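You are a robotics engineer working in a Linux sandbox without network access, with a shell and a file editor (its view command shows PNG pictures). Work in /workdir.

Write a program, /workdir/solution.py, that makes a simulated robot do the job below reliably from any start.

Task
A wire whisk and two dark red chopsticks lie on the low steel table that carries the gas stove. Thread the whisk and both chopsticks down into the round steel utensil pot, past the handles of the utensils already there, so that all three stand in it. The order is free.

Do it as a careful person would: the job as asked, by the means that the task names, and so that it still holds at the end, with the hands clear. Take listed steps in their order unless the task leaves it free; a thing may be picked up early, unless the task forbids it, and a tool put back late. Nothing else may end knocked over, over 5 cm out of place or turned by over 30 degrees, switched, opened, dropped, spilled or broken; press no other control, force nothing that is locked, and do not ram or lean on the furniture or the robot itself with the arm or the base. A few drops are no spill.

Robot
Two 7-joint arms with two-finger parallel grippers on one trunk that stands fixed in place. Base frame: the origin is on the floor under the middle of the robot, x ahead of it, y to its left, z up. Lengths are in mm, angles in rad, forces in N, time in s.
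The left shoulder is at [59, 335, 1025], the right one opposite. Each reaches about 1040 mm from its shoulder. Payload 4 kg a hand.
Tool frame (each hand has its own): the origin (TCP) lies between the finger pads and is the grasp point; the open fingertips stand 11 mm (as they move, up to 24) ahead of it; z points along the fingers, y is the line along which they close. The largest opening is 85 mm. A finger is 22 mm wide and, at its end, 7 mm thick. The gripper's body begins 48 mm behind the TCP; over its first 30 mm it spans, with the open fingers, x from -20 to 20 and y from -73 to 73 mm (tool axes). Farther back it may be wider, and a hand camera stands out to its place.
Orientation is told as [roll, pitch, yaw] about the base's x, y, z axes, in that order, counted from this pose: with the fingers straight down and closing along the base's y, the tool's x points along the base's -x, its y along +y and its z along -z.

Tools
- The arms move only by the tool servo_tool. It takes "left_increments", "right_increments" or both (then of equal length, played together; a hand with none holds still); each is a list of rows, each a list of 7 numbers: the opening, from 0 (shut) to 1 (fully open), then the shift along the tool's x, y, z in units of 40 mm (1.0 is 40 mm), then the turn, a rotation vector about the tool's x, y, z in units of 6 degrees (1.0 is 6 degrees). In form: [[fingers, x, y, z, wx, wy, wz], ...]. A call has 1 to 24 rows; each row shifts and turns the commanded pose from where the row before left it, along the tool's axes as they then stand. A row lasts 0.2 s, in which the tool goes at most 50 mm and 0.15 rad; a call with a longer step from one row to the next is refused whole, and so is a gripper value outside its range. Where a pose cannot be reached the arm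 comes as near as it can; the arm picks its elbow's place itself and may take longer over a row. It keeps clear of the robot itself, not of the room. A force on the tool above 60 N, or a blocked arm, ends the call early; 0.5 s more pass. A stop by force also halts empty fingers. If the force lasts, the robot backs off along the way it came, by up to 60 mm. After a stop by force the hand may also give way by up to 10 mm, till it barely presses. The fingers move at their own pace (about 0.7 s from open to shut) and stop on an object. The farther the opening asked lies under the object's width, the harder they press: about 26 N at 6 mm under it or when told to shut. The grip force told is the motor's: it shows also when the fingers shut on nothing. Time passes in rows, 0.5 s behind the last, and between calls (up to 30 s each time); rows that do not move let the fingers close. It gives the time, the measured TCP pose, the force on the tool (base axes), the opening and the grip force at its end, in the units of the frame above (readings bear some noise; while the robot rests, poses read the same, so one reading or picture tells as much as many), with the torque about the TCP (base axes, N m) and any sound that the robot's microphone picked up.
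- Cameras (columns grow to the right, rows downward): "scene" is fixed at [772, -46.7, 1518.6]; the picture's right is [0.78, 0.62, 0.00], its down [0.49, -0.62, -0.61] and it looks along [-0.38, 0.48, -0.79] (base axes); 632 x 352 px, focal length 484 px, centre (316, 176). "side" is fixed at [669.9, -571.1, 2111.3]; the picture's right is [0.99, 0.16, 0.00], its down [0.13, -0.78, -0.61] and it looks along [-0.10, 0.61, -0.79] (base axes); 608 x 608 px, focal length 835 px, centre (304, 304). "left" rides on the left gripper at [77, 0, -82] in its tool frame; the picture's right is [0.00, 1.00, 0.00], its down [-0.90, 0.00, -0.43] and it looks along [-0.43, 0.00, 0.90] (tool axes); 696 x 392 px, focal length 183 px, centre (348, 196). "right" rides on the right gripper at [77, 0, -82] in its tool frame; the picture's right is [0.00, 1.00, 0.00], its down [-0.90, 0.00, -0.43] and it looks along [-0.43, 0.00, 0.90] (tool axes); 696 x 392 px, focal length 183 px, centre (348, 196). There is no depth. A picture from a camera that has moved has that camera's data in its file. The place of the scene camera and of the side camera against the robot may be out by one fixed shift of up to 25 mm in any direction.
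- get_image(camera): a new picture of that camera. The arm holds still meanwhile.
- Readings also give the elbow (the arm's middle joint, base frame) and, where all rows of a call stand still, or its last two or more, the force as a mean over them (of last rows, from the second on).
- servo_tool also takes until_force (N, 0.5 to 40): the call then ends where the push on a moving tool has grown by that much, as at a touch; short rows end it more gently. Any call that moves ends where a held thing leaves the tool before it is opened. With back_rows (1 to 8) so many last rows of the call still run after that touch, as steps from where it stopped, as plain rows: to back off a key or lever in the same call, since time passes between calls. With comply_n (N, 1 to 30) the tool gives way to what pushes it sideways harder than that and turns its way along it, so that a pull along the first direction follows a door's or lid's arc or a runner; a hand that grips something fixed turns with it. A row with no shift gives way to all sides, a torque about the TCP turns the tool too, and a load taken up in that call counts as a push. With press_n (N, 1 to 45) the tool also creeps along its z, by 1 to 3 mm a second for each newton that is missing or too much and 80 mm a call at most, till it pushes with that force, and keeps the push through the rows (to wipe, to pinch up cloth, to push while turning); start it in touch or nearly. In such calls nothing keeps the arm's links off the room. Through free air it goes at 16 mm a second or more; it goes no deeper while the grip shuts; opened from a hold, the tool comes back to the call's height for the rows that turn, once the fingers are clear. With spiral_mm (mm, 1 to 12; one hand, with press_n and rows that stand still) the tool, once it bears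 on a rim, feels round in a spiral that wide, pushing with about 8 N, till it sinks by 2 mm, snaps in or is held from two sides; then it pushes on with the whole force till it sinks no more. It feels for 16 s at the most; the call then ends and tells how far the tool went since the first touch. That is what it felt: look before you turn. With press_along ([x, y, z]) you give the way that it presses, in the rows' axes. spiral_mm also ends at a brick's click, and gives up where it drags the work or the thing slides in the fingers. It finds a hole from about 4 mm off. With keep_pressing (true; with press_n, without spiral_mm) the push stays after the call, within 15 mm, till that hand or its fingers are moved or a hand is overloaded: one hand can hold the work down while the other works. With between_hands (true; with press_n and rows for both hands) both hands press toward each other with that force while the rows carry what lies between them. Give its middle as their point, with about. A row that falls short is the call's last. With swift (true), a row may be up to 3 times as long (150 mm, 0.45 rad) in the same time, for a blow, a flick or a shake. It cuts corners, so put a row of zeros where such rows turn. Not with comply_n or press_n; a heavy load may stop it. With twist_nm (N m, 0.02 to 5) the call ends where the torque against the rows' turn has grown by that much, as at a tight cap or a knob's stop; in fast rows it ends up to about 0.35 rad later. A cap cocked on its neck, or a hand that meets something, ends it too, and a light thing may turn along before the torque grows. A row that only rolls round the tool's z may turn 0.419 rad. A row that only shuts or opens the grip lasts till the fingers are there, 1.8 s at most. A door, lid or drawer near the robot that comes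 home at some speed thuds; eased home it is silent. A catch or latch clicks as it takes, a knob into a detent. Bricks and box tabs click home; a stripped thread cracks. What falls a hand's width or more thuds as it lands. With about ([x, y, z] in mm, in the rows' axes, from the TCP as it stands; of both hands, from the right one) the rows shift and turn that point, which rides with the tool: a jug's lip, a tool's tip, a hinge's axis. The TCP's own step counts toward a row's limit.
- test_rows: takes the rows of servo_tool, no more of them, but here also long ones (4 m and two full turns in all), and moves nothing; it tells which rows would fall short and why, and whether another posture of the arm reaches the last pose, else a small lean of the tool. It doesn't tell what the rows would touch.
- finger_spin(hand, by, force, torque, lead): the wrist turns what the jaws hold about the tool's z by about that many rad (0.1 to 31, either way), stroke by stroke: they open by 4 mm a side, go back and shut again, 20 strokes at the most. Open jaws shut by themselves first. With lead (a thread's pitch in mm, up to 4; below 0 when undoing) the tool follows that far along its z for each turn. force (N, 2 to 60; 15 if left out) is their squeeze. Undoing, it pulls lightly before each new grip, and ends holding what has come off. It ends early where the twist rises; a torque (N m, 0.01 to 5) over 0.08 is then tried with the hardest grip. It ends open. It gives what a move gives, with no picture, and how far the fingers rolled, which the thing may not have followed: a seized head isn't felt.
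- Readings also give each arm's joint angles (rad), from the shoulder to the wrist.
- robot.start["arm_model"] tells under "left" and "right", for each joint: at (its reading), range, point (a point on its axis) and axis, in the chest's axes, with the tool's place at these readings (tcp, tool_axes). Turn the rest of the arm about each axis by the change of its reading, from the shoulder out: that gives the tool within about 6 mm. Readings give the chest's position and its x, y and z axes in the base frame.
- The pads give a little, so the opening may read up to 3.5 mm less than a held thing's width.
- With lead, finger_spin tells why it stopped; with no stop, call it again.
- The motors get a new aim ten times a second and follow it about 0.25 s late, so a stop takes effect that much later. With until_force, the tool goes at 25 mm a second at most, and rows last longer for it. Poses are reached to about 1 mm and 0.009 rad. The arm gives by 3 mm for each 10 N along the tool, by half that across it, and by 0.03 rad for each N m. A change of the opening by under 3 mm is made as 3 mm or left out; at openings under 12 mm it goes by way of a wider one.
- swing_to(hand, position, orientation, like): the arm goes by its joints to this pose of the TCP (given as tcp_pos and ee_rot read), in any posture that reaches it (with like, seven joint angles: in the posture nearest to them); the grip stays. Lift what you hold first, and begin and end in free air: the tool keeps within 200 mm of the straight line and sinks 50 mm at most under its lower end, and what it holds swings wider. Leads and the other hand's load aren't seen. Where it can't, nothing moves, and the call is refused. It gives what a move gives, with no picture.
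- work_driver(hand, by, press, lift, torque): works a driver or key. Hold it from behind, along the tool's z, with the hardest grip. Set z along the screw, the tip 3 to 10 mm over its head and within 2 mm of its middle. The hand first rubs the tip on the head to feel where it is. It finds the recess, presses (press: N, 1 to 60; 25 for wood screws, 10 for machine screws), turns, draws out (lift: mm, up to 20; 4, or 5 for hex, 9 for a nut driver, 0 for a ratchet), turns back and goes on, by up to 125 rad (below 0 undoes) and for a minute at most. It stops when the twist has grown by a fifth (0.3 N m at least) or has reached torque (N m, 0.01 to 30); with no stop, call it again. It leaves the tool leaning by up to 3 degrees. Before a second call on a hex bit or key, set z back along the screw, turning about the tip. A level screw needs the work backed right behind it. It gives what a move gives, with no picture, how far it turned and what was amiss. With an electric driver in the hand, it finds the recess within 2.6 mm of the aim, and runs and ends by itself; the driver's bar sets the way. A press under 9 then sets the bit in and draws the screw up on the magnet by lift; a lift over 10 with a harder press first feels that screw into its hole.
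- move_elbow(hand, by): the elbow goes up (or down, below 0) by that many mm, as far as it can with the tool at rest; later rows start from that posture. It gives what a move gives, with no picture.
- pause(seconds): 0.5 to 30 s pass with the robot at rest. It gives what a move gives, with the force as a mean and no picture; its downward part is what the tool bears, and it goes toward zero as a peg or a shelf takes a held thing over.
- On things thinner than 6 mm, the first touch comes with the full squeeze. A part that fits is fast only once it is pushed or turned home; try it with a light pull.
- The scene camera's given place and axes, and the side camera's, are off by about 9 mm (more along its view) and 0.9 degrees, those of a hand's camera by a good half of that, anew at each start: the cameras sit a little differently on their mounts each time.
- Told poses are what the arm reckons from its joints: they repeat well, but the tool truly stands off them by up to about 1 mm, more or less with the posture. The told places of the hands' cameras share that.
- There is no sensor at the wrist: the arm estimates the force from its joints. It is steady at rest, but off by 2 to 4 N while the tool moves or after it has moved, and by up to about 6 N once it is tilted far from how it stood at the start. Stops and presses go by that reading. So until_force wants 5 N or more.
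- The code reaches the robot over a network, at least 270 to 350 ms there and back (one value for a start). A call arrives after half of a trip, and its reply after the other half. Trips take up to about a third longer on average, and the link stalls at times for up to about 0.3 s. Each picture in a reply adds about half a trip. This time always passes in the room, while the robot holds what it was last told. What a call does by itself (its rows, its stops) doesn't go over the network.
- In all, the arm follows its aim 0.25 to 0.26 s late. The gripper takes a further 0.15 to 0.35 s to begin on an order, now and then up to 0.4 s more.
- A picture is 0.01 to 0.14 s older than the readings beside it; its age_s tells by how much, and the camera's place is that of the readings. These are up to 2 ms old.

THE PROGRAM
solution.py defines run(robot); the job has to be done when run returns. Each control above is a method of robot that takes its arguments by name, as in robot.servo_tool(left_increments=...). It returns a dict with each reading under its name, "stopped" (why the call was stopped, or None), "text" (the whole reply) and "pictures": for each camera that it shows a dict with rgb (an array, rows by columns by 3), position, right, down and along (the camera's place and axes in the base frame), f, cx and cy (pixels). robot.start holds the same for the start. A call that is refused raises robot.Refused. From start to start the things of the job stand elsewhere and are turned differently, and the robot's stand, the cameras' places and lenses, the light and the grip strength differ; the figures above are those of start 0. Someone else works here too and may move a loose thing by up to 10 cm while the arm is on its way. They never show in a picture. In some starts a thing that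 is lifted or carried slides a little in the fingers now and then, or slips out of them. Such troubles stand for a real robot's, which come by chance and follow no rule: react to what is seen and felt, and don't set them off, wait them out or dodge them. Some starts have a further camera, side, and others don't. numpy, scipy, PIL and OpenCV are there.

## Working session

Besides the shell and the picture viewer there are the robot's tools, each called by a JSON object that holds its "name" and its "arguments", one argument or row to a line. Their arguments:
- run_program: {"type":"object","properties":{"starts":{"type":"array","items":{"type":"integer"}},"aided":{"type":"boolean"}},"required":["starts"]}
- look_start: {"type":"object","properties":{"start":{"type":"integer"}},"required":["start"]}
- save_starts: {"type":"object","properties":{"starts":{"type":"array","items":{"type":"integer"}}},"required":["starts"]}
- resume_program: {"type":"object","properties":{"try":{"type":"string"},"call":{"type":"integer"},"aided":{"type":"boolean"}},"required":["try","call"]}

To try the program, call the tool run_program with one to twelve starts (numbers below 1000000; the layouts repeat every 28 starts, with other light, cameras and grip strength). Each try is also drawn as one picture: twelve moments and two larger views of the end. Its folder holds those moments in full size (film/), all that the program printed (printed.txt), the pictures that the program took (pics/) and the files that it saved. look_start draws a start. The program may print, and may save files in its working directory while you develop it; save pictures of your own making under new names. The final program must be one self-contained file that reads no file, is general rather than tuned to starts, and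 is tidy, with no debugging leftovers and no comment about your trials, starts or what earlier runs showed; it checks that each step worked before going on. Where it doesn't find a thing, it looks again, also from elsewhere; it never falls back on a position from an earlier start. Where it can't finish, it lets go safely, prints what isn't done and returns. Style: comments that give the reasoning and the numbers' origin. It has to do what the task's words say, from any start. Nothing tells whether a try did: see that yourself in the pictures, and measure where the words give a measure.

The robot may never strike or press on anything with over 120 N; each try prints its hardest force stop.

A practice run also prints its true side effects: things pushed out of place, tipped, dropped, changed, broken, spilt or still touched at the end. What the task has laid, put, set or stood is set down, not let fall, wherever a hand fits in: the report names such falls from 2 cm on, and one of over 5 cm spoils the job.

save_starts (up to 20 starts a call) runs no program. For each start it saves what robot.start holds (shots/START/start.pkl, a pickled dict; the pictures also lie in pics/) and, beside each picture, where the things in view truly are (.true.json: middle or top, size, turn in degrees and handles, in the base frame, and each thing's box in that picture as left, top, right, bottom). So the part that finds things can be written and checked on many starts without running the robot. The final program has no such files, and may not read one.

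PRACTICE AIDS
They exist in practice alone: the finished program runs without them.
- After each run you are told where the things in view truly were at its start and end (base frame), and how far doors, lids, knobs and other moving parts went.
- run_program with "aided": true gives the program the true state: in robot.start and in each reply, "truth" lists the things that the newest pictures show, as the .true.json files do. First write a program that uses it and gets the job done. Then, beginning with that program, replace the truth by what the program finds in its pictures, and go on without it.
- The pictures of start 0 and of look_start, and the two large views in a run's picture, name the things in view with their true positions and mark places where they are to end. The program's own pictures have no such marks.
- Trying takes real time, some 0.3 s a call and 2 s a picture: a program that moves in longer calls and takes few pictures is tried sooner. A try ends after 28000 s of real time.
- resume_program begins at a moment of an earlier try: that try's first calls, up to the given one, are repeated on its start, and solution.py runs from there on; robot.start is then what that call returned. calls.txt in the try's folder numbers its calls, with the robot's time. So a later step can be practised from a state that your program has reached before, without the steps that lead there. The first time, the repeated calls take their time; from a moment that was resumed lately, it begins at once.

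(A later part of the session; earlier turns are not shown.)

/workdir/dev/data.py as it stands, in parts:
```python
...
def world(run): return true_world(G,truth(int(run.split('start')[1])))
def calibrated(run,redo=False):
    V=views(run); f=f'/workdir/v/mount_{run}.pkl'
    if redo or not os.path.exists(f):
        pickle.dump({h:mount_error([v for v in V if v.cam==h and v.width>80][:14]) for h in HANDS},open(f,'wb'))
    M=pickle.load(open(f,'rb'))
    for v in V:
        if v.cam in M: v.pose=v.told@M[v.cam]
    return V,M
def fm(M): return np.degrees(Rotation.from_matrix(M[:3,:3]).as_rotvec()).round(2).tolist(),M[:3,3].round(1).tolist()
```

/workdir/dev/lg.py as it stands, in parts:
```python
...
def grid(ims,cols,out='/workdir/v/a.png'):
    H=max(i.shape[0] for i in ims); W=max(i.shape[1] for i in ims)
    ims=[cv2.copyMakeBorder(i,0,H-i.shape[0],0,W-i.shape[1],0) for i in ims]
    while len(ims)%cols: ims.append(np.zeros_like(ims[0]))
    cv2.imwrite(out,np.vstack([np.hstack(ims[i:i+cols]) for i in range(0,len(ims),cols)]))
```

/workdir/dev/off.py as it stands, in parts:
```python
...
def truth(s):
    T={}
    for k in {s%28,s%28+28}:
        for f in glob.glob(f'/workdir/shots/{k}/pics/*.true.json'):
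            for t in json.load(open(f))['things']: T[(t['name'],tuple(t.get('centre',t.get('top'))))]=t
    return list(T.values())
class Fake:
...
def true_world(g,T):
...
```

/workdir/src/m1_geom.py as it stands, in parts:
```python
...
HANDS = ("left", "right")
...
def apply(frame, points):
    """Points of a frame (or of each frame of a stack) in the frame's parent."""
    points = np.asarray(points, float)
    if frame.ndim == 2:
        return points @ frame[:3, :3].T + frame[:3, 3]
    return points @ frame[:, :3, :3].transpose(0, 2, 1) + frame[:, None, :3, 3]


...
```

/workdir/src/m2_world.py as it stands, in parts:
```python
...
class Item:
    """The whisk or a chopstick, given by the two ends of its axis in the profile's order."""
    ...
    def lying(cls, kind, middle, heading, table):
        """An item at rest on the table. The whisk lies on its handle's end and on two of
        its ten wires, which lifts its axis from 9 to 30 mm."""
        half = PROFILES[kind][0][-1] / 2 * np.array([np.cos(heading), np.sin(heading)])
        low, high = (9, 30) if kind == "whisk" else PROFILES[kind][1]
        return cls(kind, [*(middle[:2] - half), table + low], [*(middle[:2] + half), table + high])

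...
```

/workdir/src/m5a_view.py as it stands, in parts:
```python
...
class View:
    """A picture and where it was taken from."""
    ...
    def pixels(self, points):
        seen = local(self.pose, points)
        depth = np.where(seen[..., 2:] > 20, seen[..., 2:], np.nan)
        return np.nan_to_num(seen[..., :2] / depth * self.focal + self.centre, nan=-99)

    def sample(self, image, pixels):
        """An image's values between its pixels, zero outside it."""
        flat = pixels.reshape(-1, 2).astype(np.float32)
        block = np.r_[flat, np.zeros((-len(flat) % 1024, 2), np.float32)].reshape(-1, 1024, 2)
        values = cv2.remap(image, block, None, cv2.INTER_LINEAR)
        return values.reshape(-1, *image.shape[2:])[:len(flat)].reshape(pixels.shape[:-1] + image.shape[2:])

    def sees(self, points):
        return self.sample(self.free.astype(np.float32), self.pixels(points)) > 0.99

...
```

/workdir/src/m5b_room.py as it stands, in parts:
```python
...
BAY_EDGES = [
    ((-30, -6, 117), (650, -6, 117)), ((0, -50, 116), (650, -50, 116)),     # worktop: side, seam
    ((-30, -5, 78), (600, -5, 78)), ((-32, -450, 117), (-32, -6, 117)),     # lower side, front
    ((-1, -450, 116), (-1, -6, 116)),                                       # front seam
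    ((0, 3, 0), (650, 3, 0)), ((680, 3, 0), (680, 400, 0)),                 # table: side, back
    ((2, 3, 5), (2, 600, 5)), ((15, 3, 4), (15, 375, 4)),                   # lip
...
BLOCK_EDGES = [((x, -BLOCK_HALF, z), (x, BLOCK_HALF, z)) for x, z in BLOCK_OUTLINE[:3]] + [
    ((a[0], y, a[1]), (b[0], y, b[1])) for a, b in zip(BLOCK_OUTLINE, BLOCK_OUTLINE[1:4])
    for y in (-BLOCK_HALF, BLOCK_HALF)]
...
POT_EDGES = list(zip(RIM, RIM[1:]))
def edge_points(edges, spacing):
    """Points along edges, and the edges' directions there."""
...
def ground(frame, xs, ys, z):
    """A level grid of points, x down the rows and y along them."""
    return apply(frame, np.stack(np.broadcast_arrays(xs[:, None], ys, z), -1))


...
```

```bash
cd /workdir; cat src/m6_job.py; cat dev/aided.py dev/rec.py build_aided.sh dev/off.py dev/lg.py dev/data.py
```

```text
# ---------------------------------------------------------------- the job

# Views of the bay in its frame: the camera's place, the point in the picture's middle, and the
# heading of the picture's top. The fingers hide the lower part of a picture, so the point lies
# at the near edge of what is wanted. The turns between them also show how the camera is mounted.
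BAY_VIEWS = [((190, 80, 330), (190, 40, 0), 90),
             ((150, 190, 330), (70, 190, 0), 0),
             ((200, 240, 380), (200, 290, 0), -90)]
WIDE_VIEWS = [((-20, 130, 380), (150, 150, 0), 10),
              ((340, 230, 430), (330, 240, 0), 20),
              ((300, 330, 480), (330, 330, 0), -50)]


def viewing(place, target, up):
    """The tool pose that puts the camera at a place and the target in its picture's middle."""
    along = unit(np.subtract(target, place))
    return pose(axes(along, np.cross(along, up)), place) @ np.linalg.inv(CAMERA)


class Job:
    def __init__(self, robot):
        self.body = Body(robot)
        self.eyes = Eyes(robot)
        self.world = None
        self.busy = None        # the hand that is out over the table

    def rise(self, hand, height=1220):
        """Straight up from the start, where a hand may hang right beside the wok's handle."""
        tool = self.body.tool(hand)
        self.body.line(hand, shifted(tool, Z * max(height - tool[2, 3], 0)), step=40)

    def park(self, hand):
        """High up before its own shoulder and off to the side, out of the other arm's way."""
        shoulder = self.body.arms[hand].shoulder
        side = np.sign(shoulder[1])
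        self.body.go(hand, [pose(turn(Z, 180 + side * heading) @ TOOL_DOWN,
                                 shoulder + turn(Z, side * heading) @ [reach, 0, 170])
                            for heading in (20, 35, 50) for reach in (380, 450)])

    def use(self, hand):
        if self.busy == other(hand):
            self.park(self.busy)
        self.busy = hand

    def view(self, hand, place, target, heading):
        """A picture from about this place, or None where the arm can't get to it."""
        self.use(hand)
        options = list(itertools.product((0, -15, 15, -35, 35), ((0, 0, 0), (-40, 0, 20), (-90, 0, 40))))
        goals = [self.world.bay @ viewing(np.add(place, off), target, turn(Z, heading + twist) @ X)
                 for twist, off in options]
        try:
            self.body.go(hand, goals, [abs(twist) / 20 + off[2] / 15 for twist, off in options])
        except Setback:
            return None
        return self.eyes.look(hand)

    def nearer_hand(self):
        middle = apply(self.world.bay, (200, 170, 300))
        return min(HANDS, key=lambda hand: np.linalg.norm(self.body.arms[hand].shoulder - middle))

    def find_room(self):
        for hand in HANDS:
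            self.rise(hand)
        self.world = self.body.world = self.eyes.rough_world()
        first = other(self.nearer_hand())
        self.busy = other(first)
        for hand in (first, other(first)):
            self.body.fingers(hand, FULL_OPENING)
            self.eyes.calibrate(hand, [self.view(hand, *view) for view in WIDE_VIEWS + BAY_VIEWS])
            self.eyes.refine(self.world)

    def survey(self):
        hand = self.busy or self.nearer_hand()
        self.body.fingers(hand, FULL_OPENING)
        self.world.lying = self.eyes.lying(self.world, [self.view(hand, *view) for view in BAY_VIEWS[::-1]])

    def come_to(self, hand, q, item, opening):
        """Travels to the start of the way in and looks again from there. Gives the shift
        from where the item was thought to lie to where it lies."""
        self.use(hand)
        self.body.fingers(hand, FULL_OPENING if False else opening)
        self.body.travel(hand, q)
        seen = self.eyes.recheck(self.world, self.eyes.look(hand), item)
        if seen is None:
            raise Setback("the %s is no longer where it was" % item.kind)
        return pose(axes(Z, seen.along), seen.middle) @ np.linalg.inv(pose(axes(Z, item.along), item.middle))

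    def reach_down(self, hand, tool, touch):
        """Along the fingers to a pose at the table. The table's height is known to about
        2 mm only, so for a thin thing the fingertips feel for it and ease off by 1 mm."""
        body, ahead = self.body, tool[:3, 2]
        body.line(hand, shifted(tool, -APPROACH * ahead))
        if body.feel(hand, shifted(tool, -8 * ahead), 8, step=15) > 3:
            raise Setback("something is in the way down")
        if not touch:
            body.feel(hand, tool, 5)
            return
        left = body.feel(hand, shifted(tool, 7 * ahead), 5, expected=10, step=2)
        if not 1 < left < 12:
            raise Setback("the table is not where it was seen")
        body.line(hand, shifted(body.tool(hand), Z * touch))

    def nudge(self, item, hand, q, tool, push):
        shift = self.come_to(hand, q, item, 0.0)
        tool, push = shift @ tool, shift[:3, :3] @ push
        self.reach_down(hand, tool, 1.3 if item.kind == "chopstick" else 0)
        self.body.feel(hand, shifted(self.body.tool(hand), push), 8, step=4)
        now = self.body.tool(hand)
        self.body.line(hand, shifted(now, -APPROACH * now[:3, 2]))

    def pick(self, item, hand, q, tool, in_hand):
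        body = self.body
        tool = self.come_to(hand, q, item, OPENINGS[item.kind]) @ tool
        self.reach_down(hand, tool, 0.8 if item.kind == "chopstick" else 0)
        body.fingers(hand, 0.0)
        low, high = (30, 58) if item.kind == "whisk" else (1.5, 8)
        if not low < body.width(hand) < high:
            raise Setback("the fingers shut to %.1f mm on the %s" % (body.width(hand), item.kind))
        now = body.tool(hand)
        body.held[hand] = in_hand.moved(np.linalg.inv(now) @ tool)
        self.world.lying.remove(item)
        if body.line(hand, shifted(now, -APPROACH * now[:3, 2]), step=15) or body.lost(hand):
            raise Setback("the %s slipped out" % item.kind)

    def measure(self, hand):
        """Looks at what the hand holds; tells how far its lower end has strayed."""
        before = self.body.held[hand]
        seen = self.eyes.in_hand(self.body, hand)
        if seen is None:
            raise Setback("the %s is not in the hand" % before.kind)
        self.body.held[hand] = seen
        return np.linalg.norm(seen.ends[0] - before.ends[0])

    def hover(self, hand, slot):
        """Brings the held item onto a slot's axis, over the rim; gives the tool pose that stands
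        it in the slot, or None."""
        body = self.body
        for _ in range(4):
            plan = plan_setting(body, hand, body.held[hand], slot, body.joints(hand))
            if plan is None:
                return None
            body.travel(hand, plan[1])
            if self.measure(hand) < 4:
                break
        return plan[2]

    def set_in(self, hand):
        body, world = self.body, self.world
        up = world.pot[:3, :3] @ SLOT_AXIS
        self.measure(hand)
        for slot in SLOTS[body.held[hand].kind]:
            tool = self.hover(hand, slot)
            if tool is None:
                continue
            over = shifted(tool, up * HOVER)
            body.line(hand, over)
            left = body.feel(hand, shifted(tool, -12 * up), 5, expected=20)
            print("left", left)
            if body.lost(hand):
                raise Setback("it slipped out over the pot")
            self.measure(hand)
            if left < 24:
                break
            body.line(hand, over)
        else:
            raise Setback("no slot in the pot is free")
        body.line(hand, shifted(body.tool(hand), up))
        item, body.held[hand] = body.held[hand], None
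        body.fingers(hand, OPENINGS[item.kind])
        now = body.tool(hand)
        body.line(hand, shifted(now, -60 * now[:3, 2]), step=10)
        if item.kind == "whisk":
            world.standing.append(((20, 45, 200), (38, 55, 255), 35))
        else:
            world.standing.append(((-22, 45, 150), (-8, 62, 200), 15))

    def step(self):
        items = sorted(self.world.lying, key=lambda item: item.kind != "whisk")
        for group in (items[:1], items[1:]) if items[0].kind == "whisk" else (items,):
            for item in group:
                plan = plan_pick(self.body, item)
                if plan:
                    self.pick(item, *plan)
                    self.set_in(plan[0])
                    return True
            for item in group:
                plan = plan_nudge(self.body, item)
                if plan:
                    self.nudge(item, *plan)
                    return True
        return False

    def recover(self):
        body, hand = self.body, self.busy
        item, body.held[hand] = body.held[hand], None
        now = body.tool(hand)
        if now[2, 3] < self.world.table + 70:
            if body.opening[hand] == 0 and body.width(hand) > 1.5:
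                body.fingers(hand, body.width(hand) + 15)
            body.line(hand, shifted(now, -APPROACH * now[:3, 2]))

    def run(self):
        self.find_room()
        for _ in range(12):
            try:
                self.survey()
                if not self.world.lying or not self.step():
                    break
            except Setback as setback:
                print("Setback:", setback)
                self.recover()
        self.park(self.busy)


KIND={'whisk':'whisk','red lacquer chopstick':'chopstick'}
class Eyes:
    def __init__(s,robot): s.robot=robot
    def look(s,cam): return s.robot.get_image(camera=cam)
    def rough_world(s):
        T=list(s.robot.start['truth'])
        for h in HANDS+('scene',): T+=s.look(h)['truth']
        wok=[t for t in T if t['name']=='black wok'][0]
        bay=upright([0,0,680],round((wok['yaw']+132)/15)*15); bay[:2,3]=np.array(wok['centre'][:2])-bay[:2,:2]@[212,486]
        bay[:2,3]=bay[:2,:2]@(np.round(bay[:2,:2].T@bay[:2,3]/50)*50)
        s.bay=bay
        return World(bay,bay@upright([345,135,0],0),bay@upright([435,265,0],0))
    def calibrate(s,h,pics): print('views',h,[p is not None for p in pics])
    def refine(s,w): pass
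    def items(s,T):
        out={}
        for t in T:
            k=KIND.get(t['name'])
            if k and t['foot_top_z'][1]<760: out[tuple(t['centre'])]=Item.lying(k,np.array(t['centre']),np.radians(t['yaw']+(0 if k=='whisk' else 180)),680)
        return list(out.values())
    def show(s,T):
        for t in {tuple(t['centre']):t for t in T if t['name'] in KIND}.values(): print('   truth',t['name'][:5],local(s.bay,t['centre']).round().tolist(),t['yaw'],t['tilt'],t['foot_top_z'])
    def lying(s,w,pics):
        T=sum([p['truth'] for p in pics if p],[]); s.show(T)
        return s.items([p for p in pics if p][-1]['truth']+sum([[t for t in p['truth'] if 'centre' in t and all(np.linalg.norm(np.subtract(t['centre'],u.get('centre',0)))>3 for u in [p for p in pics if p][-1]['truth'])] for p in pics if p],[]))
    def recheck(s,w,pic,item):
        for it in s.items(pic['truth']):
            if it.kind==item.kind and abs(it.ends-item.ends).max()<10: return it
    def in_hand(s,body,hand):
        T=s.look(hand)['truth']; tool=body.tool(hand); old=body.held[hand]
        it=old.moved(tool)
        if not [t for t in T if KIND.get(t['name'])==it.kind and np.linalg.norm(t['centre']-it.middle)<70]:
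            T=sum([s.look(c)['truth'] for c in ('scene',)+(('side',) if 'side' in s.robot.start['pictures'] else ())],[])
        T=sorted([t for t in T if KIND.get(t['name'])==it.kind],key=lambda t:np.linalg.norm(t['centre']-it.middle))
        if not T: print('   in hand: not seen'); return old if not body.lost(hand) else None
        t=T[0]; c=local(tool,t['centre'])
        if np.linalg.norm(c-old.middle)>70: print('   in hand: gone',t); return None
        if it.kind=='whisk': a=unit(c-local(tool,t['handles'][0]))
        else:
            dz=min((t['foot_top_z'][1]-t['foot_top_z'][0]-5)/218,1)
            grip=old.at(old.length/2+(np.array([0,0,21])-old.middle)@old.along)
            a=unit(grip-c)
        new=Item(it.kind,c-a*it.length/2,c+a*it.length/2)
        f=lambda x:'pitch %.1f yaw %.1f tip %s'%(np.degrees(np.arcsin(-x.along[2])),np.degrees(np.arcsin(-x.along[1])),x.ends[0].round().tolist())
        print('   in hand #%d'%len(s.robot.log),f(new),'dc',(c-old.middle).round().astype(int).tolist(),'w',body.width(hand))
        return new


import pickle, time, traceback
class Rec:
    def __init__(s,r):
        s.r=r; s.start=r.start; s.Refused=r.Refused; s.log=[('start',{},r.start)]
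    def __getattr__(s,name):
        f=getattr(s.r,name)
        def call(**kw):
            rep=f(**kw); s.log.append((name,kw,rep))
            if name!='get_image':
                h=kw.get('hand') or ('left' if 'left_increments' in kw else 'right')
                if VERBOSE or (rep.get('stopped') and 'as much as was asked' not in rep['stopped']):
                    print('  #%d'%(len(s.log)-1),name[:5],h[0],'t%.0f'%rep['t'],np.round(rep[h+'_tcp_pos'],1).tolist(),'F',np.round(rep[h+'_force']).astype(int).tolist(),'w',rep[h+'_width'],kw.get('until_force',''),(rep.get('stopped') or '')[:90], ('dq %.2f'%abs(np.array(rep[h+'_joint angles'])-kw['like']).max()) if 'like' in kw else '')
            return rep
        return call
VERBOSE=False
def traced(cls,names):
    for n in names:
        def wrap(f,n=n):
            def g(self,*a,**k):
                print('>',n,*[x if isinstance(x,str) else (x.kind[:2],local(self.world.bay,x.ends)[:,:2].round().astype(int).tolist()) for x in a[:2] if isinstance(x,(str,Item))],'#%d'%len(self.body.robot.log))
                return f(self,*a,**k)
            return g
        setattr(cls,n,wrap(getattr(cls,n)))
traced(Job,['pick','nudge','recover'])
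def run(robot):
    import sys
    sys.stdout=open('trace.txt','w',buffering=1)
    r=Rec(robot)
    try: Job(r).run()
    except Exception: traceback.print_exc(); print(traceback.format_exc())
    finally: pickle.dump(r.log,open('log.pkl','wb'))
cd /workdir; cat src/m1_geom.py src/m2_world.py src/m3_motion.py src/m4_plan.py dev/aided.py src/m6_job.py dev/rec.py > solution.py
import sys,pickle,json,glob,time
import numpy as np
def load_src(mods):
    g={}
    exec(compile(''.join(open('/workdir/src/'+m).read() for m in mods),'sol','exec'),g); return g
def truth(s):
    T={}
    for k in {s%28,s%28+28}:
        for f in glob.glob(f'/workdir/shots/{k}/pics/*.true.json'):
            for t in json.load(open(f))['things']: T[(t['name'],tuple(t.get('centre',t.get('top'))))]=t
    return list(T.values())
class Fake:
    def __init__(s,n): s.start=pickle.load(open(f'/workdir/shots/{n}/start.pkl','rb'))
def true_world(g,T):
    wok=[t for t in T if t['name']=='black wok'][0]; lid=[t for t in T if t['name']=='glass wok lid']
    yaw=round((wok['yaw']+132)/15)*15
    bay=g['upright']([0,0,680],yaw); bay[:2,3]=np.array(wok['centre'][:2])-bay[:2,:2]@[212,486]
    bay[:2,3]=bay[:2,:2]@(np.round(bay[:2,:2].T@bay[:2,3]/50)*50)
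    W=g['World'](bay,bay@g['upright']([345,135,0],0),bay@g['upright']([435,265,0],0))
    for t in T:
        k={'whisk':'whisk','red lacquer chopstick':'chopstick'}.get(t['name'])
        if k: W.lying.append(g['Item'].lying(k,np.array(t['centre']),np.radians(t['yaw']+(0 if k=='whisk' else 180)),680))
    return W
import pickle,numpy as np,cv2,sys
def load(run): return pickle.load(open(f'/workdir/runs/{run}/log.pkl','rb'))
def pic(L,i): return list(L[i][2]['pictures'].values())[0]
def bgr(p,gamma=0.75): return (255*(cv2.cvtColor(p['rgb'],cv2.COLOR_RGB2BGR)/255.)**gamma).astype(np.uint8)
def grid(ims,cols,out='/workdir/v/a.png'):
    H=max(i.shape[0] for i in ims); W=max(i.shape[1] for i in ims)
    ims=[cv2.copyMakeBorder(i,0,H-i.shape[0],0,W-i.shape[1],0) for i in ims]
    while len(ims)%cols: ims.append(np.zeros_like(ims[0]))
    cv2.imwrite(out,np.vstack([np.hstack(ims[i:i+cols]) for i in range(0,len(ims),cols)]))
from off import *
from lg import *
import os
G=load_src(['m1_geom.py','m2_world.py','m3_motion.py','m4_plan.py','m5a_view.py']+[m for m in ['m5b_room.py','m5c_items.py'] if os.path.exists('/workdir/src/'+m)]); globals().update(G)
RUNS=['009_start1','011_start2','011_start3','011_start4','012_start3','012_start5','012_start6','012_start8','012_start11','012_start13','012_start17']
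def views(run):
    L=load(run); out=[]; last=L[0][2]
    for i,(n,kw,rep) in enumerate(L):
        if 'left_tcp_pos' in rep: last=rep
        for c,p in rep.get('pictures',{}).items():
            v=View(p,last[c+'_width'] if c in HANDS else None); v.cam=c; v.i=i; v.truth=rep.get('truth'); v.reading=last
            if c in HANDS:
                v.width=last[c+'_width']; v.tool=pose(Rotation.from_euler('xyz',last[c+'_ee_rot']).as_matrix()@TOOL_DOWN,last[c+'_tcp_pos'])
            out.append(v)
    return out
def world(run): return true_world(G,truth(int(run.split('start')[1])))
def calibrated(run,redo=False):
    V=views(run); f=f'/workdir/v/mount_{run}.pkl'
    if redo or not os.path.exists(f):
        pickle.dump({h:mount_error([v for v in V if v.cam==h and v.width>80][:14]) for h in HANDS},open(f,'wb'))
    M=pickle.load(open(f,'rb'))
    for v in V:
        if v.cam in M: v.pose=v.told@M[v.cam]
    return V,M
def fm(M): return np.degrees(Rotation.from_matrix(M[:3,:3]).as_rotvec()).round(2).tolist(),M[:3,3].round(1).tolist()
```

```bash
cd /workdir/dev; cat t_room.py; cat > t_v.py <<'E'
from data import *
run=sys.argv[1]
V,M=calibrated(run)
print([(v.i,v.cam,round(getattr(v,'width',0))) for v in V])
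print({h:fm(M[h]) for h in M})
E
python3 t_v.py 012_start5; cat ../runs/012_start5/trace.txt | head -60; cat ../shots/5/pics/000_scene.true.json | head -c 3000
```

```text
from data import *
for s in map(int,sys.argv[1:]):
    st=Fake(s).start; V=[View(p,st[c+'_width'] if c in HANDS else None) for c,p in st['pictures'].items() if c!='side']
    t=time.time(); bay,sc=rough_bay(V); E=np.linalg.inv(true_world(G,truth(s)).bay)@bay
    print(s,apply(E,[200,180,0]).round()[:2]-[200,180],'%.1f'%np.degrees(np.arctan2(E[1,0],E[0,0])),'sc %.2f'%sc,'%.1fs'%(time.time()-t),flush=True)
[(0, 'scene', 0), (0, 'right', 85), (0, 'left', 85), (0, 'side', 0), (3, 'left', 85), (4, 'right', 85), (5, 'scene', 0), (16, 'right', 85), (20, 'right', 85), (24, 'right', 85), (28, 'right', 85), (31, 'right', 85), (40, 'left', 85), (43, 'left', 85), (47, 'left', 85), (54, 'left', 85), (57, 'left', 85), (61, 'left', 85), (64, 'left', 85), (68, 'left', 85), (72, 'left', 85), (80, 'left', 62), (86, 'left', 42), (92, 'left', 42), (96, 'left', 42), (106, 'left', 85), (110, 'left', 85), (114, 'left', 85), (121, 'left', 20), (128, 'left', 6), (132, 'left', 6), (136, 'left', 6), (140, 'left', 6), (149, 'left', 85), (153, 'left', 85), (156, 'left', 85), (164, 'right', 0), (176, 'right', 85), (179, 'right', 85), (184, 'right', 85), (192, 'left', 20), (199, 'left', 6), (204, 'left', 6), (208, 'left', 6), (219, 'left', 85), (223, 'left', 85), (226, 'left', 85)]
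{'left': ([0.05, -0.21, -0.13], [1.4, -3.2, -7.7]), 'right': ([0.01, 0.29, -0.12], [3.2, 1.2, 7.3])}
views right [True, True, False, True, True, True]
views left [True, True, True, True, True, True]
   truth whisk [180.0, 230.0, 27.0] 0.0 0 [680.0, 733.0]
   truth red l [130.0, 50.0, 3.0] 0.0 0 [680.0, 686.0]
   truth red l [145.0, 318.0, 3.0] -166.0 0 [680.0, 686.0]
> pick ('wh', [[36, 230], [324, 230]]) left #73
   in hand #87 pitch -5.5 yaw -3.1 tip [186.0, -5.0, -15.0] dc [-1, 3, -5] w 41.6
   in hand #93 pitch -5.7 yaw -2.6 tip [186.0, -3.0, -15.0] dc [0, 1, 1] w 41.6
left 12.764223082600878
   in hand #97 pitch -5.7 yaw -3.2 tip [186.0, -3.0, -15.0] dc [0, 1, 0] w 41.6
   truth whisk [437.0, 299.0, 139.0] 23.0 61 [680.0, 958.0]
   truth red l [130.0, 50.0, 3.0] 0.0 0 [680.0, 686.0]
   truth red l [145.0, 318.0, 3.0] -166.0 0 [680.0, 686.0]
> pick ('ch', [[38, 291], [252, 345]]) left #115
   in hand #129 pitch 39.4 yaw -1.2 tip [141.0, -3.0, 149.0] dc [1, -1, 0] w 6.0
   in hand #133 pitch 39.0 yaw 0.2 tip [143.0, 2.0, 148.0] dc [1, 2, 0] w 6.0
   in hand #137 pitch 39.2 yaw 0.2 tip [141.0, 2.0, 147.0] dc [-2, 0, -1] w 6.0
left 11.465094105571012
   in hand #141 pitch 38.9 yaw 0.3 tip [142.0, 2.0, 147.0] dc [1, 0, 0] w 6.0
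   truth whisk [437.0, 299.0, 139.0] 23.0 61 [680.0, 958.0]
   truth red l [130.0, 50.0, 3.0] 0.0 0 [680.0, 686.0]
   truth red l [412.0, 291.0, 102.0] 66.0 71 [684.0, 879.0]
> nudge ('ch', [[240, 50], [20, 50]]) right #157
   truth whisk [437.0, 299.0, 139.0] 23.0 61 [680.0, 958.0]
   truth red l [132.0, 81.0, 3.0] -11.0 0 [680.0, 686.0]
   truth red l [412.0, 291.0, 102.0] 66.0 71 [684.0, 879.0]
> pick ('ch', [[240, 60], [24, 102]]) left #185
   in hand #200 pitch 28.5 yaw 0.7 tip [163.0, 2.0, 117.0] dc [2, 1, -1] w 6.0
   in hand #205 pitch 28.7 yaw 0.5 tip [162.0, 2.0, 118.0] dc [0, 0, 0] w 6.0
left 12.550579017180578
   in hand #209 pitch 29.1 yaw 0.8 tip [162.0, 3.0, 118.0] dc [0, 0, 0] w 6.0
   truth whisk [437.0, 299.0, 139.0] 23.0 61 [680.0, 958.0]
   truth red l [416.0, 288.0, 101.0] -118.0 63 [684.0, 879.0]
   truth red l [411.0, 293.0, 103.0] 64.0 68 [684.0, 882.0]
{"time_s": 0.0, "things": [{"name": "whisk", "centre": [680.0, 80.0, 707.0], "size": [289.0, 56.0, 53.0], "yaw": 0.0, "tilt": 0, "foot_top_z": [680.0, 733.0], "handles": [[600.0, 78.0, 694.0]], "box": [278, 196, 405, 257]}, {"name": "red lacquer chopstick", "centre": [630.0, -100.0, 683.0], "size": [220.0, 6.0, 6.0], "yaw": 0.0, "tilt": 0, "foot_top_z": [680.0, 686.0], "box": [213, 256, 309, 322]}, {"name": "red lacquer chopstick", "centre": [645.0, 168.0, 683.0], "size": [220.0, 6.0, 6.0], "yaw": -166.0, "tilt": 0, "foot_top_z": [680.0, 686.0], "box": [298, 181, 399, 212]}, {"name": "black wok", "centre": [712.0, 336.0, 912.0], "size": [484.0, 318.0, 88.0], "yaw": -132.0, "tilt": 0, "foot_top_z": [868.0, 956.0], "handles": [[591.0, 202.0, 940.0]], "box": [303, 9, 572, 123]}, {"name": "near burner knob", "centre": [532.0, 395.0, 789.0], "handles": [[523.0, 395.0, 792.0]], "moves": "turns", "axis":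 [-0.95, 0.0, 0.31], "pivot": [541.0, 395.0, 786.0], "now": 0.0, "shut_open": [0.0, 160.0]}, {"name": "glass wok lid", "centre": [765.0, 395.0, 984.0], "size": [332.0, 332.0, 73.0], "yaw": 0.0, "tilt": 0, "foot_top_z": [947.0, 1021.0], "handles": [[755.0, 395.0, 1010.0]], "box": [385, 3, 577, 115]}]}
```

```bash
cd /workdir/dev; cat >> data.py <<'E'
def overlay(v,W,items=(),gamma=0.75,scale=1,mask=False):
    im=(255*(cv2.cvtColor(v.rgb,cv2.COLOR_RGB2BGR)/255.)**gamma).astype(np.uint8)
    if mask: im[~v.free]=im[~v.free]//2+np.array([60,0,60],np.uint8)
    im=cv2.resize(im,None,fx=scale,fy=scale,interpolation=cv2.INTER_CUBIC)
    def dots(P,c):
        for p in v.pixels(P):
            if 0<=p[0]<v.rgb.shape[1] and 0<=p[1]<v.rgb.shape[0]: cv2.circle(im,tuple(int(round((x+.5)*scale-.5)) for x in p),0 if scale<2 else 1,c,-1)
    if W is not None:
        for E,F,c in ((BAY_EDGES,W.bay,(0,255,0)),(BLOCK_EDGES,W.block,(255,255,0)),(POT_EDGES,W.pot,(0,255,255))):
            dots(apply(F,edge_points(E,12)[0]),c)
    for it in items: dots(it.ends,(255,0,255))
    cv2.putText(im,'%s %d'%(v.cam,getattr(v,'i',0)),(5,15),0,.5,(0,0,255))
    return im
E
cat > t_v.py <<'E'
from data import *
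run=sys.argv[1]
V,M=calibrated(run); W=world(run)
ids=list(map(int,sys.argv[2:]))
grid([overlay(v,W,W.lying,mask=True) for v in V if v.i in ids],2)
E
python3 t_v.py 012_start5 40 43 47 64 68 72
```

```text
(no output)
```

View /workdir/v/a.png

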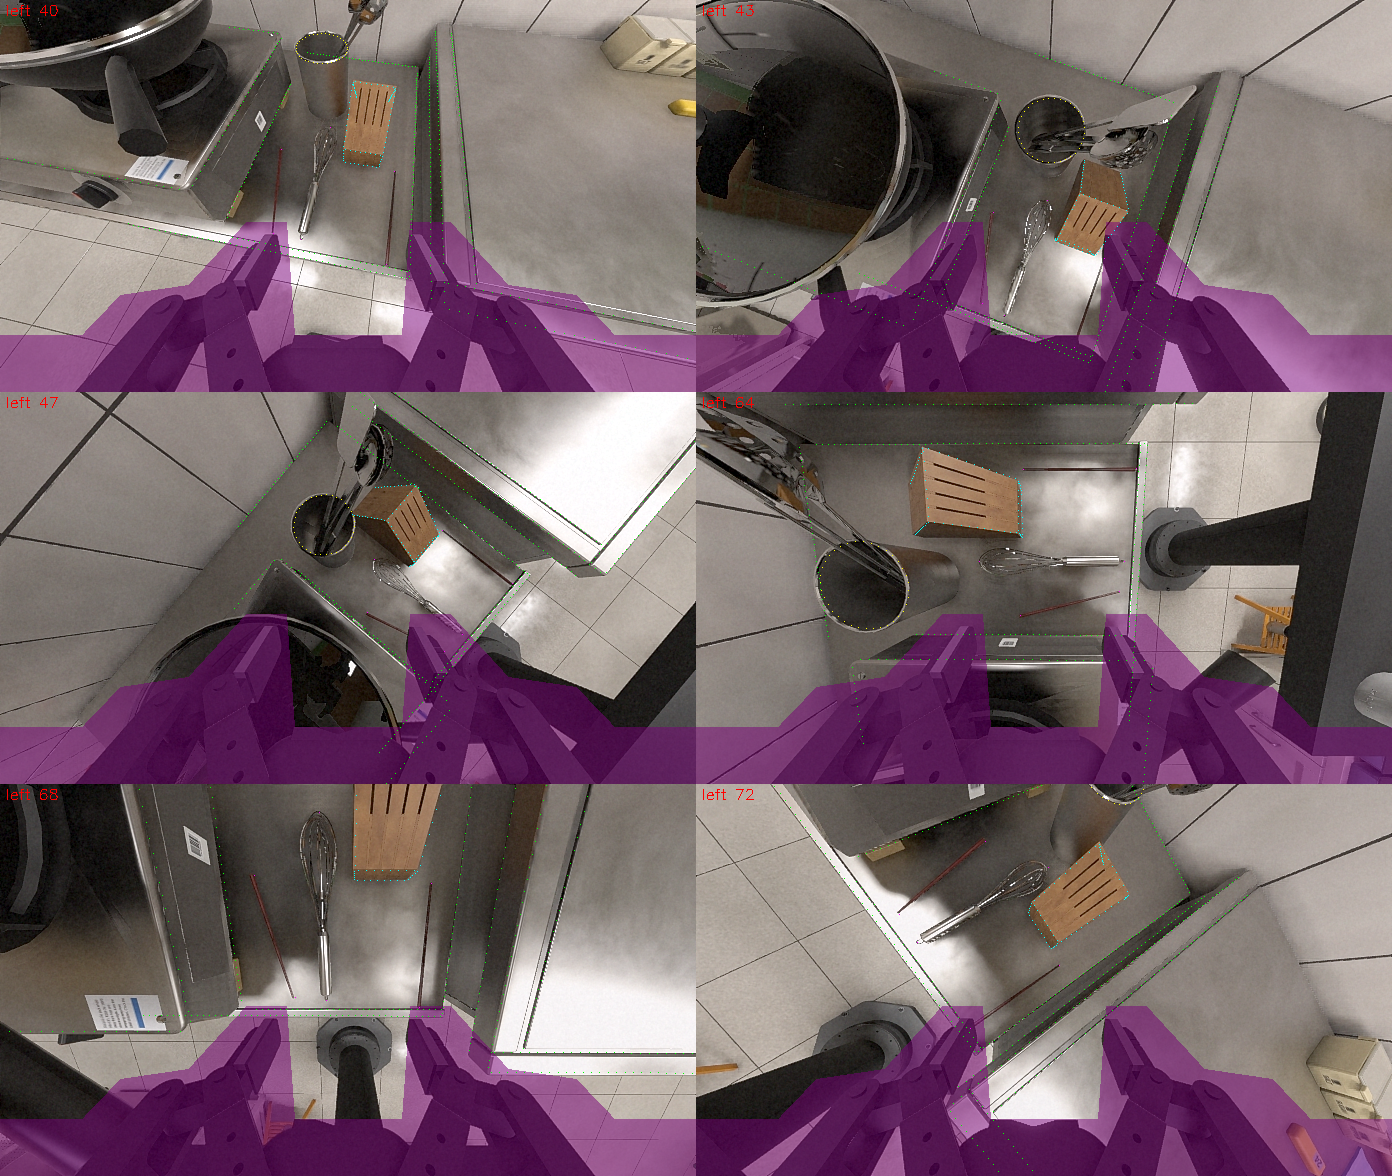

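```bash
cd /workdir/dev; cat > t_s.py <<'E'
from data import *
for s in list(range(0,40,3)):
    st=Fake(s).start; W=true_world(G,truth(s)); v=View(st['pictures']['scene'])
    P=np.linalg.inv(W.bay)@v.pose
    print(s,P[:3,3].round(),P[:3,2].round(2),round(v.focal),v.pixels(apply(W.pot,[[0,0,150],[-38,0,175],[-38,0,400]])).round().tolist(), 'side' in st['pictures'])
E
python3 t_s.py; grep -h "in hand\|^> pick" ../runs/01[12]*/trace.txt | awk '/pick/{printf "\n%s", $3} /in hand/{printf " | %s %s %s%s%s", $5,$7,$9,$10,$11}'
```

```text
0 [  13. -279.  839.] [ 0.07  0.61 -0.79] 484 [[507.0, 150.0], [491.0, 143.0], [535.0, 41.0]] True
3 [  66. -231.  789.] [ 0.2   0.55 -0.81] 484 [[412.0, 115.0], [395.0, 111.0], [417.0, -4.0]] True
6 [ 483. -162.  803.] [-0.39  0.47 -0.79] 404 [[446.0, 240.0], [430.0, 221.0], [467.0, 135.0]] True
9 [137.  65. 936.] [ 0.03  0.19 -0.98] 484 [[469.0, 123.0], [452.0, 122.0], [504.0, 64.0]] False
12 [ 514. -128.  813.] [-0.44  0.41 -0.8 ] 436 [[455.0, 257.0], [440.0, 235.0], [481.0, 146.0]] True
15 [154. 127. 939.] [-0.    0.09 -1.  ] 484 [[490.0, 142.0], [472.0, 138.0], [536.0, 106.0]] True
18 [ 436. -193.  810.] [-0.32  0.5  -0.81] 482 [[472.0, 225.0], [453.0, 205.0], [497.0, 103.0]] True
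21 [259. 106. 940.] [-0.19  0.19 -0.96] 464 [[461.0, 315.0], [447.0, 298.0], [502.0, 294.0]] True
24 [ 35.  14. 939.] [ 0.15  0.24 -0.96] 445 [[420.0, 84.0], [407.0, 87.0], [438.0, 12.0]] True
27 [ 532. -119.  811.] [-0.45  0.4  -0.8 ] 433 [[447.0, 255.0], [433.0, 232.0], [471.0, 144.0]] True
30 [151. 123. 946.] [-0.01  0.13 -0.99] 484 [[495.0, 172.0], [477.0, 167.0], [542.0, 139.0]] True
33 [  62. -242.  787.] [ 0.1   0.57 -0.82] 484 [[472.0, 120.0], [455.0, 113.0], [495.0, -3.0]] True
36 [ 522. -171.  749.] [-0.45  0.49 -0.75] 458 [[466.0, 248.0], [448.0, 225.0], [490.0, 112.0]] True
39 [-448.  899.  777.] [ 0.56 -0.62 -0.56] 484 [[225.0, 148.0], [234.0, 145.0], [224.0, 57.0]] True

('wh', | -11.8 -0.1 [185.0,0.0,-27.0] | -1.4 -2.7 [186.0,-5.0,-2.0] | 2.4 -1.1 [171.0,0.0,13.0] | 2.6 -1.7 [172.0,-1.0,13.0]
('ch', | 30.2 0.2 [160.0,1.0,122.0] | 29.2 0.3 [162.0,1.0,119.0] | 31.1 -0.2 [158.0,-0.0,124.0] | 31.4 -0.8 [158.0,-2.0,126.0]
('ch', | 19.9 -0.0 [175.0,-0.0,89.0] | 18.2 0.1 [177.0,0.0,84.0] | 19.3 -0.1 [175.0,-1.0,87.0]
('wh', | -12.2 -0.2 [185.0,-1.0,-28.0] | -7.6 -2.4 [184.0,-4.0,-24.0] | -7.2 -2.8 [185.0,-5.0,-22.0]
('ch', | 20.0 -0.1 [175.0,-0.0,90.0] | 18.0 -0.3 [177.0,-1.0,84.0] | 18.3 0.2 [177.0,1.0,85.0]
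('wh', | 23.9 0.3 [172.0,1.0,89.0] | 29.6 -0.9 [167.0,-5.0,95.0] | 29.4 -0.1 [167.0,-1.0,97.0] | 30.6 -0.6 [164.0,-2.0,97.0]
('ch', | 30.1 0.4 [160.0,2.0,119.0] | 29.2 -0.8 [161.0,-2.0,117.0] | 33.6 0.8 [153.0,3.0,129.0] | 34.1 0.8 [152.0,3.0,130.0]
('ch', | 20.2 0.2 [174.0,1.0,89.0] | 19.0 -1.0 [175.0,-3.0,85.0] | 20.3 1.6 [172.0,5.0,89.0] | 19.3 0.8 [175.0,3.0,87.0] | 19.7 1.1 [174.0,4.0,88.0]
('wh', | -4.8 -2.4 [184.0,-3.0,-12.0] | -0.6 -2.7 [180.0,-5.0,3.0] | -1.0 -2.8 [179.0,-4.0,3.0] | -0.2 -1.6 [173.0,-2.0,6.0]
('ch', | 23.1 -0.4 [171.0,-1.0,101.0] | 22.4 0.1 [172.0,1.0,99.0] | 22.4 0.0 [172.0,1.0,99.0]
('ch', | 29.5 0.0 [161.0,-0.0,121.0] | 31.1 -0.0 [158.0,-1.0,125.0] | 31.5 0.6 [157.0,2.0,126.0] | 30.4 0.1 [159.0,0.0,123.0]
('wh', | 4.5 0.5 [189.0,0.0,16.0] | 6.2 -0.5 [184.0,-3.0,20.0] | 6.2 -0.5 [184.0,-3.0,20.0] | 5.5 0.1 [184.0,-1.0,18.0]
('ch', | 19.1 0.7 [176.0,2.0,87.0] | 18.7 -0.6 [175.0,-2.0,85.0] | 19.4 -0.3 [175.0,-1.0,88.0] | 18.5 -0.3 [176.0,-1.0,85.0]
('ch', | 14.0 -0.5 [181.0,-2.0,69.0] | 14.0 -0.4 [182.0,-2.0,70.0] | 13.8 -0.5 [182.0,-2.0,69.0]
('wh', | 32.1 -2.9 [163.0,-6.0,105.0] | 34.1 -2.4 [159.0,-5.0,110.0] | 34.1 -2.7 [158.0,-5.0,109.0] | 33.1 -2.2 [157.0,-4.0,107.0]
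('ch', | -0.7 -0.4 [179.0,-1.0,20.0] | 0.6 0.9 [179.0,3.0,24.0] | 0.8 0.7 [179.0,2.0,25.0] | 0.8 0.1 [180.0,0.0,25.0]
('ch', | 19.6 0.2 [175.0,0.0,87.0] | 21.0 -0.2 [175.0,-1.0,92.0] | 21.2 0.3 [173.0,1.0,92.0] | 20.6 0.0 [176.0,-0.0,91.0]
('wh',
('wh', | -15.8 -4.5 [181.0,-11.0,-39.0] | -15.2 -5.0 [182.0,-13.0,-36.0] | -15.5 -5.0 [182.0,-12.0,-37.0]
('ch', | 18.9 -0.2 [176.0,-1.0,86.0] | 19.0 -0.3 [176.0,-1.0,87.0] | 17.5 -0.3 [178.0,-1.0,82.0]
('ch', | 29.6 0.0 [160.0,0.0,119.0] | 29.7 -0.0 [160.0,0.0,119.0] | 28.4 -0.5 [162.0,-2.0,116.0]
('wh', | -5.5 -3.1 [186.0,-5.0,-15.0] | -5.7 -2.6 [186.0,-3.0,-15.0] | -5.7 -3.2 [186.0,-3.0,-15.0]
('ch', | 39.4 -1.2 [141.0,-3.0,149.0] | 39.0 0.2 [143.0,2.0,148.0] | 39.2 0.2 [141.0,2.0,147.0] | 38.9 0.3 [142.0,2.0,147.0]
('ch', | 28.5 0.7 [163.0,2.0,117.0] | 28.7 0.5 [162.0,2.0,118.0] | 29.1 0.8 [162.0,3.0,118.0]
('wh',
('wh',
('wh', | -7.4 4.0 [184.0,10.0,-28.0] | -5.2 3.6 [181.0,7.0,-21.0] | -4.7 3.1 [181.0,7.0,-20.0] | -5.3 3.3 [180.0,7.0,-22.0]
('ch', | 29.5 -0.2 [161.0,-1.0,120.0] | 35.8 0.2 [149.0,1.0,138.0] | 35.8 0.4 [149.0,2.0,137.0] | 35.5 -0.2 [150.0,-1.0,137.0]
('ch', | -0.6 -0.6 [187.0,-2.0,21.0] | 2.2 -0.5 [186.0,-1.0,30.0] | 1.6 -0.8 [186.0,-2.0,28.0] | 1.8 -0.2 [187.0,-0.0,29.0]
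('wh', | 5.5 -0.2 [188.0,-3.0,17.0]
('wh', | 27.4 -8.9 [167.0,-21.0,97.0] | 28.0 -8.6 [167.0,-19.0,98.0] | 27.6 -8.1 [166.0,-18.0,97.0]
('ch', | 25.7 -0.2 [167.0,-0.0,108.0] | 25.2 0.4 [168.0,2.0,107.0] | 25.2 0.4 [168.0,1.0,106.0]
('ch', | 29.0 0.1 [162.0,1.0,118.0] | 29.4 -0.3 [160.0,-1.0,119.0] | 29.4 -0.2 [161.0,-1.0,119.0]
```

```bash
cd /workdir/dev; python3 t_v.py 012_start5 86 92 128 132 199 204
```

```text
(no output)
```

View /workdir/v/a.png

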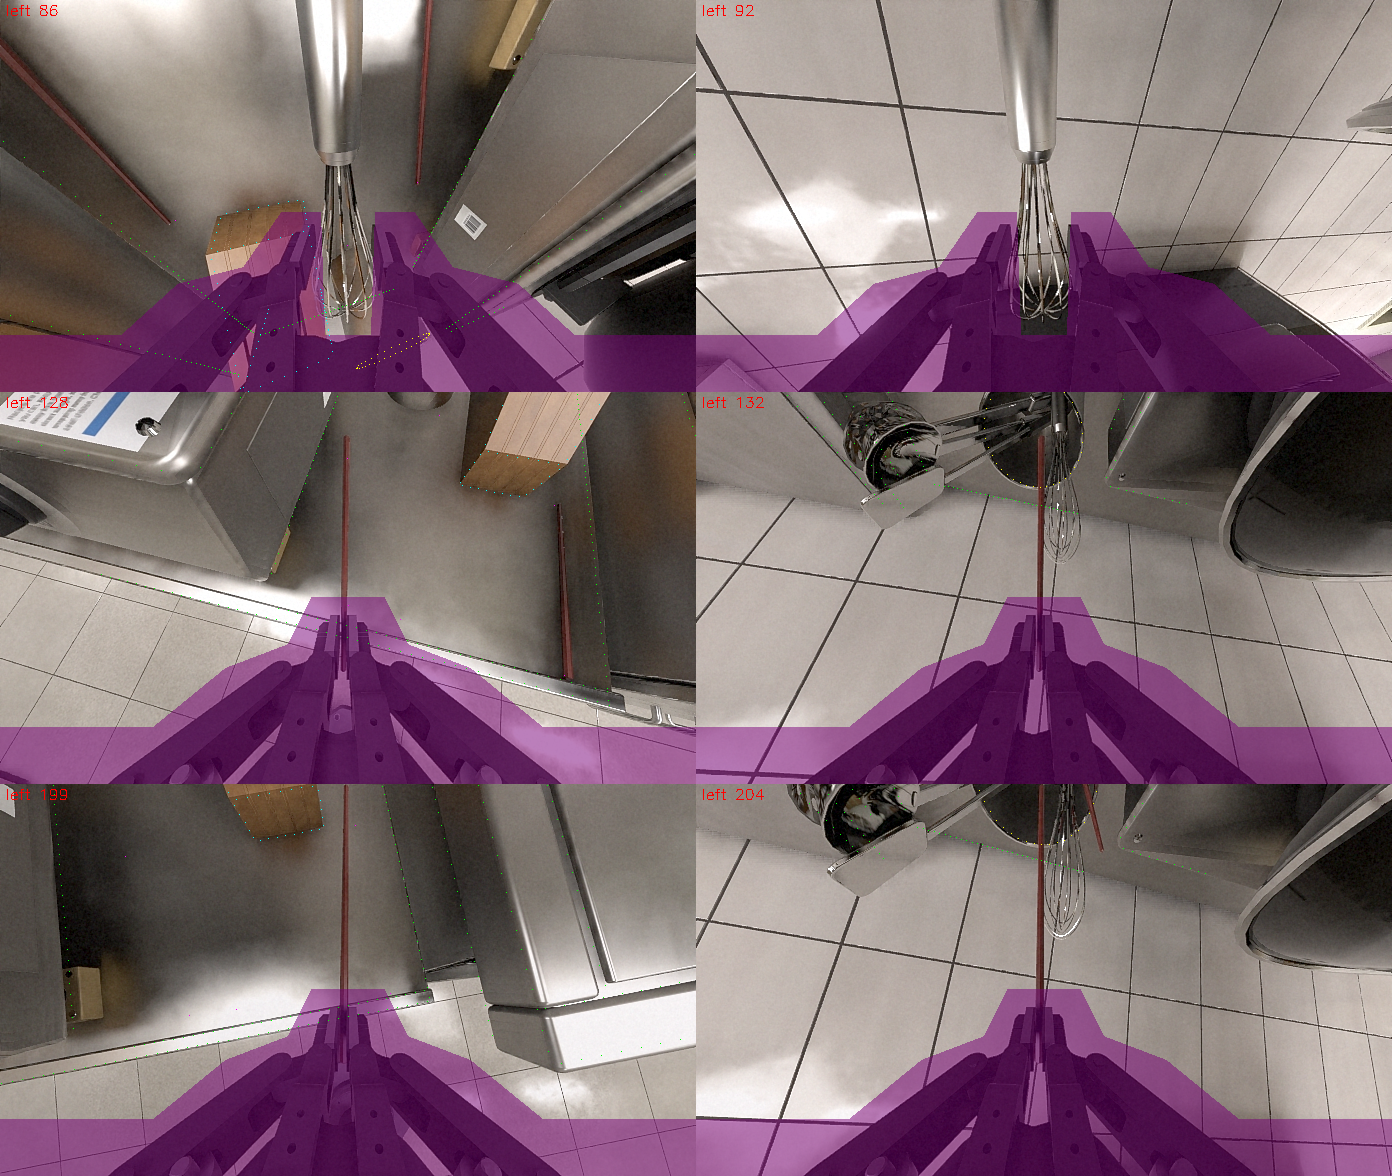

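```bash
cd /workdir/dev; cat >> data.py <<'E'
KIND={'whisk':'whisk','red lacquer chopstick':'chopstick'}
def true_items(T,up=False):
    out={}
    for t in T:
        k=KIND.get(t['name'])
        if k and t['foot_top_z'][1]<760: out[tuple(t['centre'])]=Item.lying(k,np.array(t['centre']),np.radians(t['yaw']+(0 if k=='whisk' else 180)),680)
    res=[]
    for it in out.values():
        if all(r.kind!=it.kind or np.linalg.norm(r.middle-it.middle)>3 for r in res): res.append(it)
    return res
def surveys(run):
    """groups of three consecutive open-hand views"""
    V,M=calibrated(run); out=[]; cur=[]
    for v in V:
        if v.cam in HANDS and v.width>80 and v.i>8:
            if cur and cur[-1].cam!=v.cam: out.append(cur); cur=[]
            cur.append(v)
        elif v.cam in HANDS and cur: out.append(cur); cur=[]
    if cur: out.append(cur)
    return [g[-3:] for g in out]
E
cat > t_f.py <<'E'
from data import *
ims=[]
for run in sys.argv[1:]:
    W=world(run); S=surveys(run)[1]
    g=ground(W.bay,np.arange(480,0,-1.5),np.arange(390,-10,-1.5),3)
    for v in S:
        ims.append((255*(v.sample(v.rgb,v.pixels(g))[...,::-1]*v.sees(g)[...,None]/255.)**.75).astype(np.uint8))
grid(ims,6)
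E
python3 t_f.py 011_start2 012_start3 012_start6 012_start8 012_start11 012_start17
```

```text
(no output)
```

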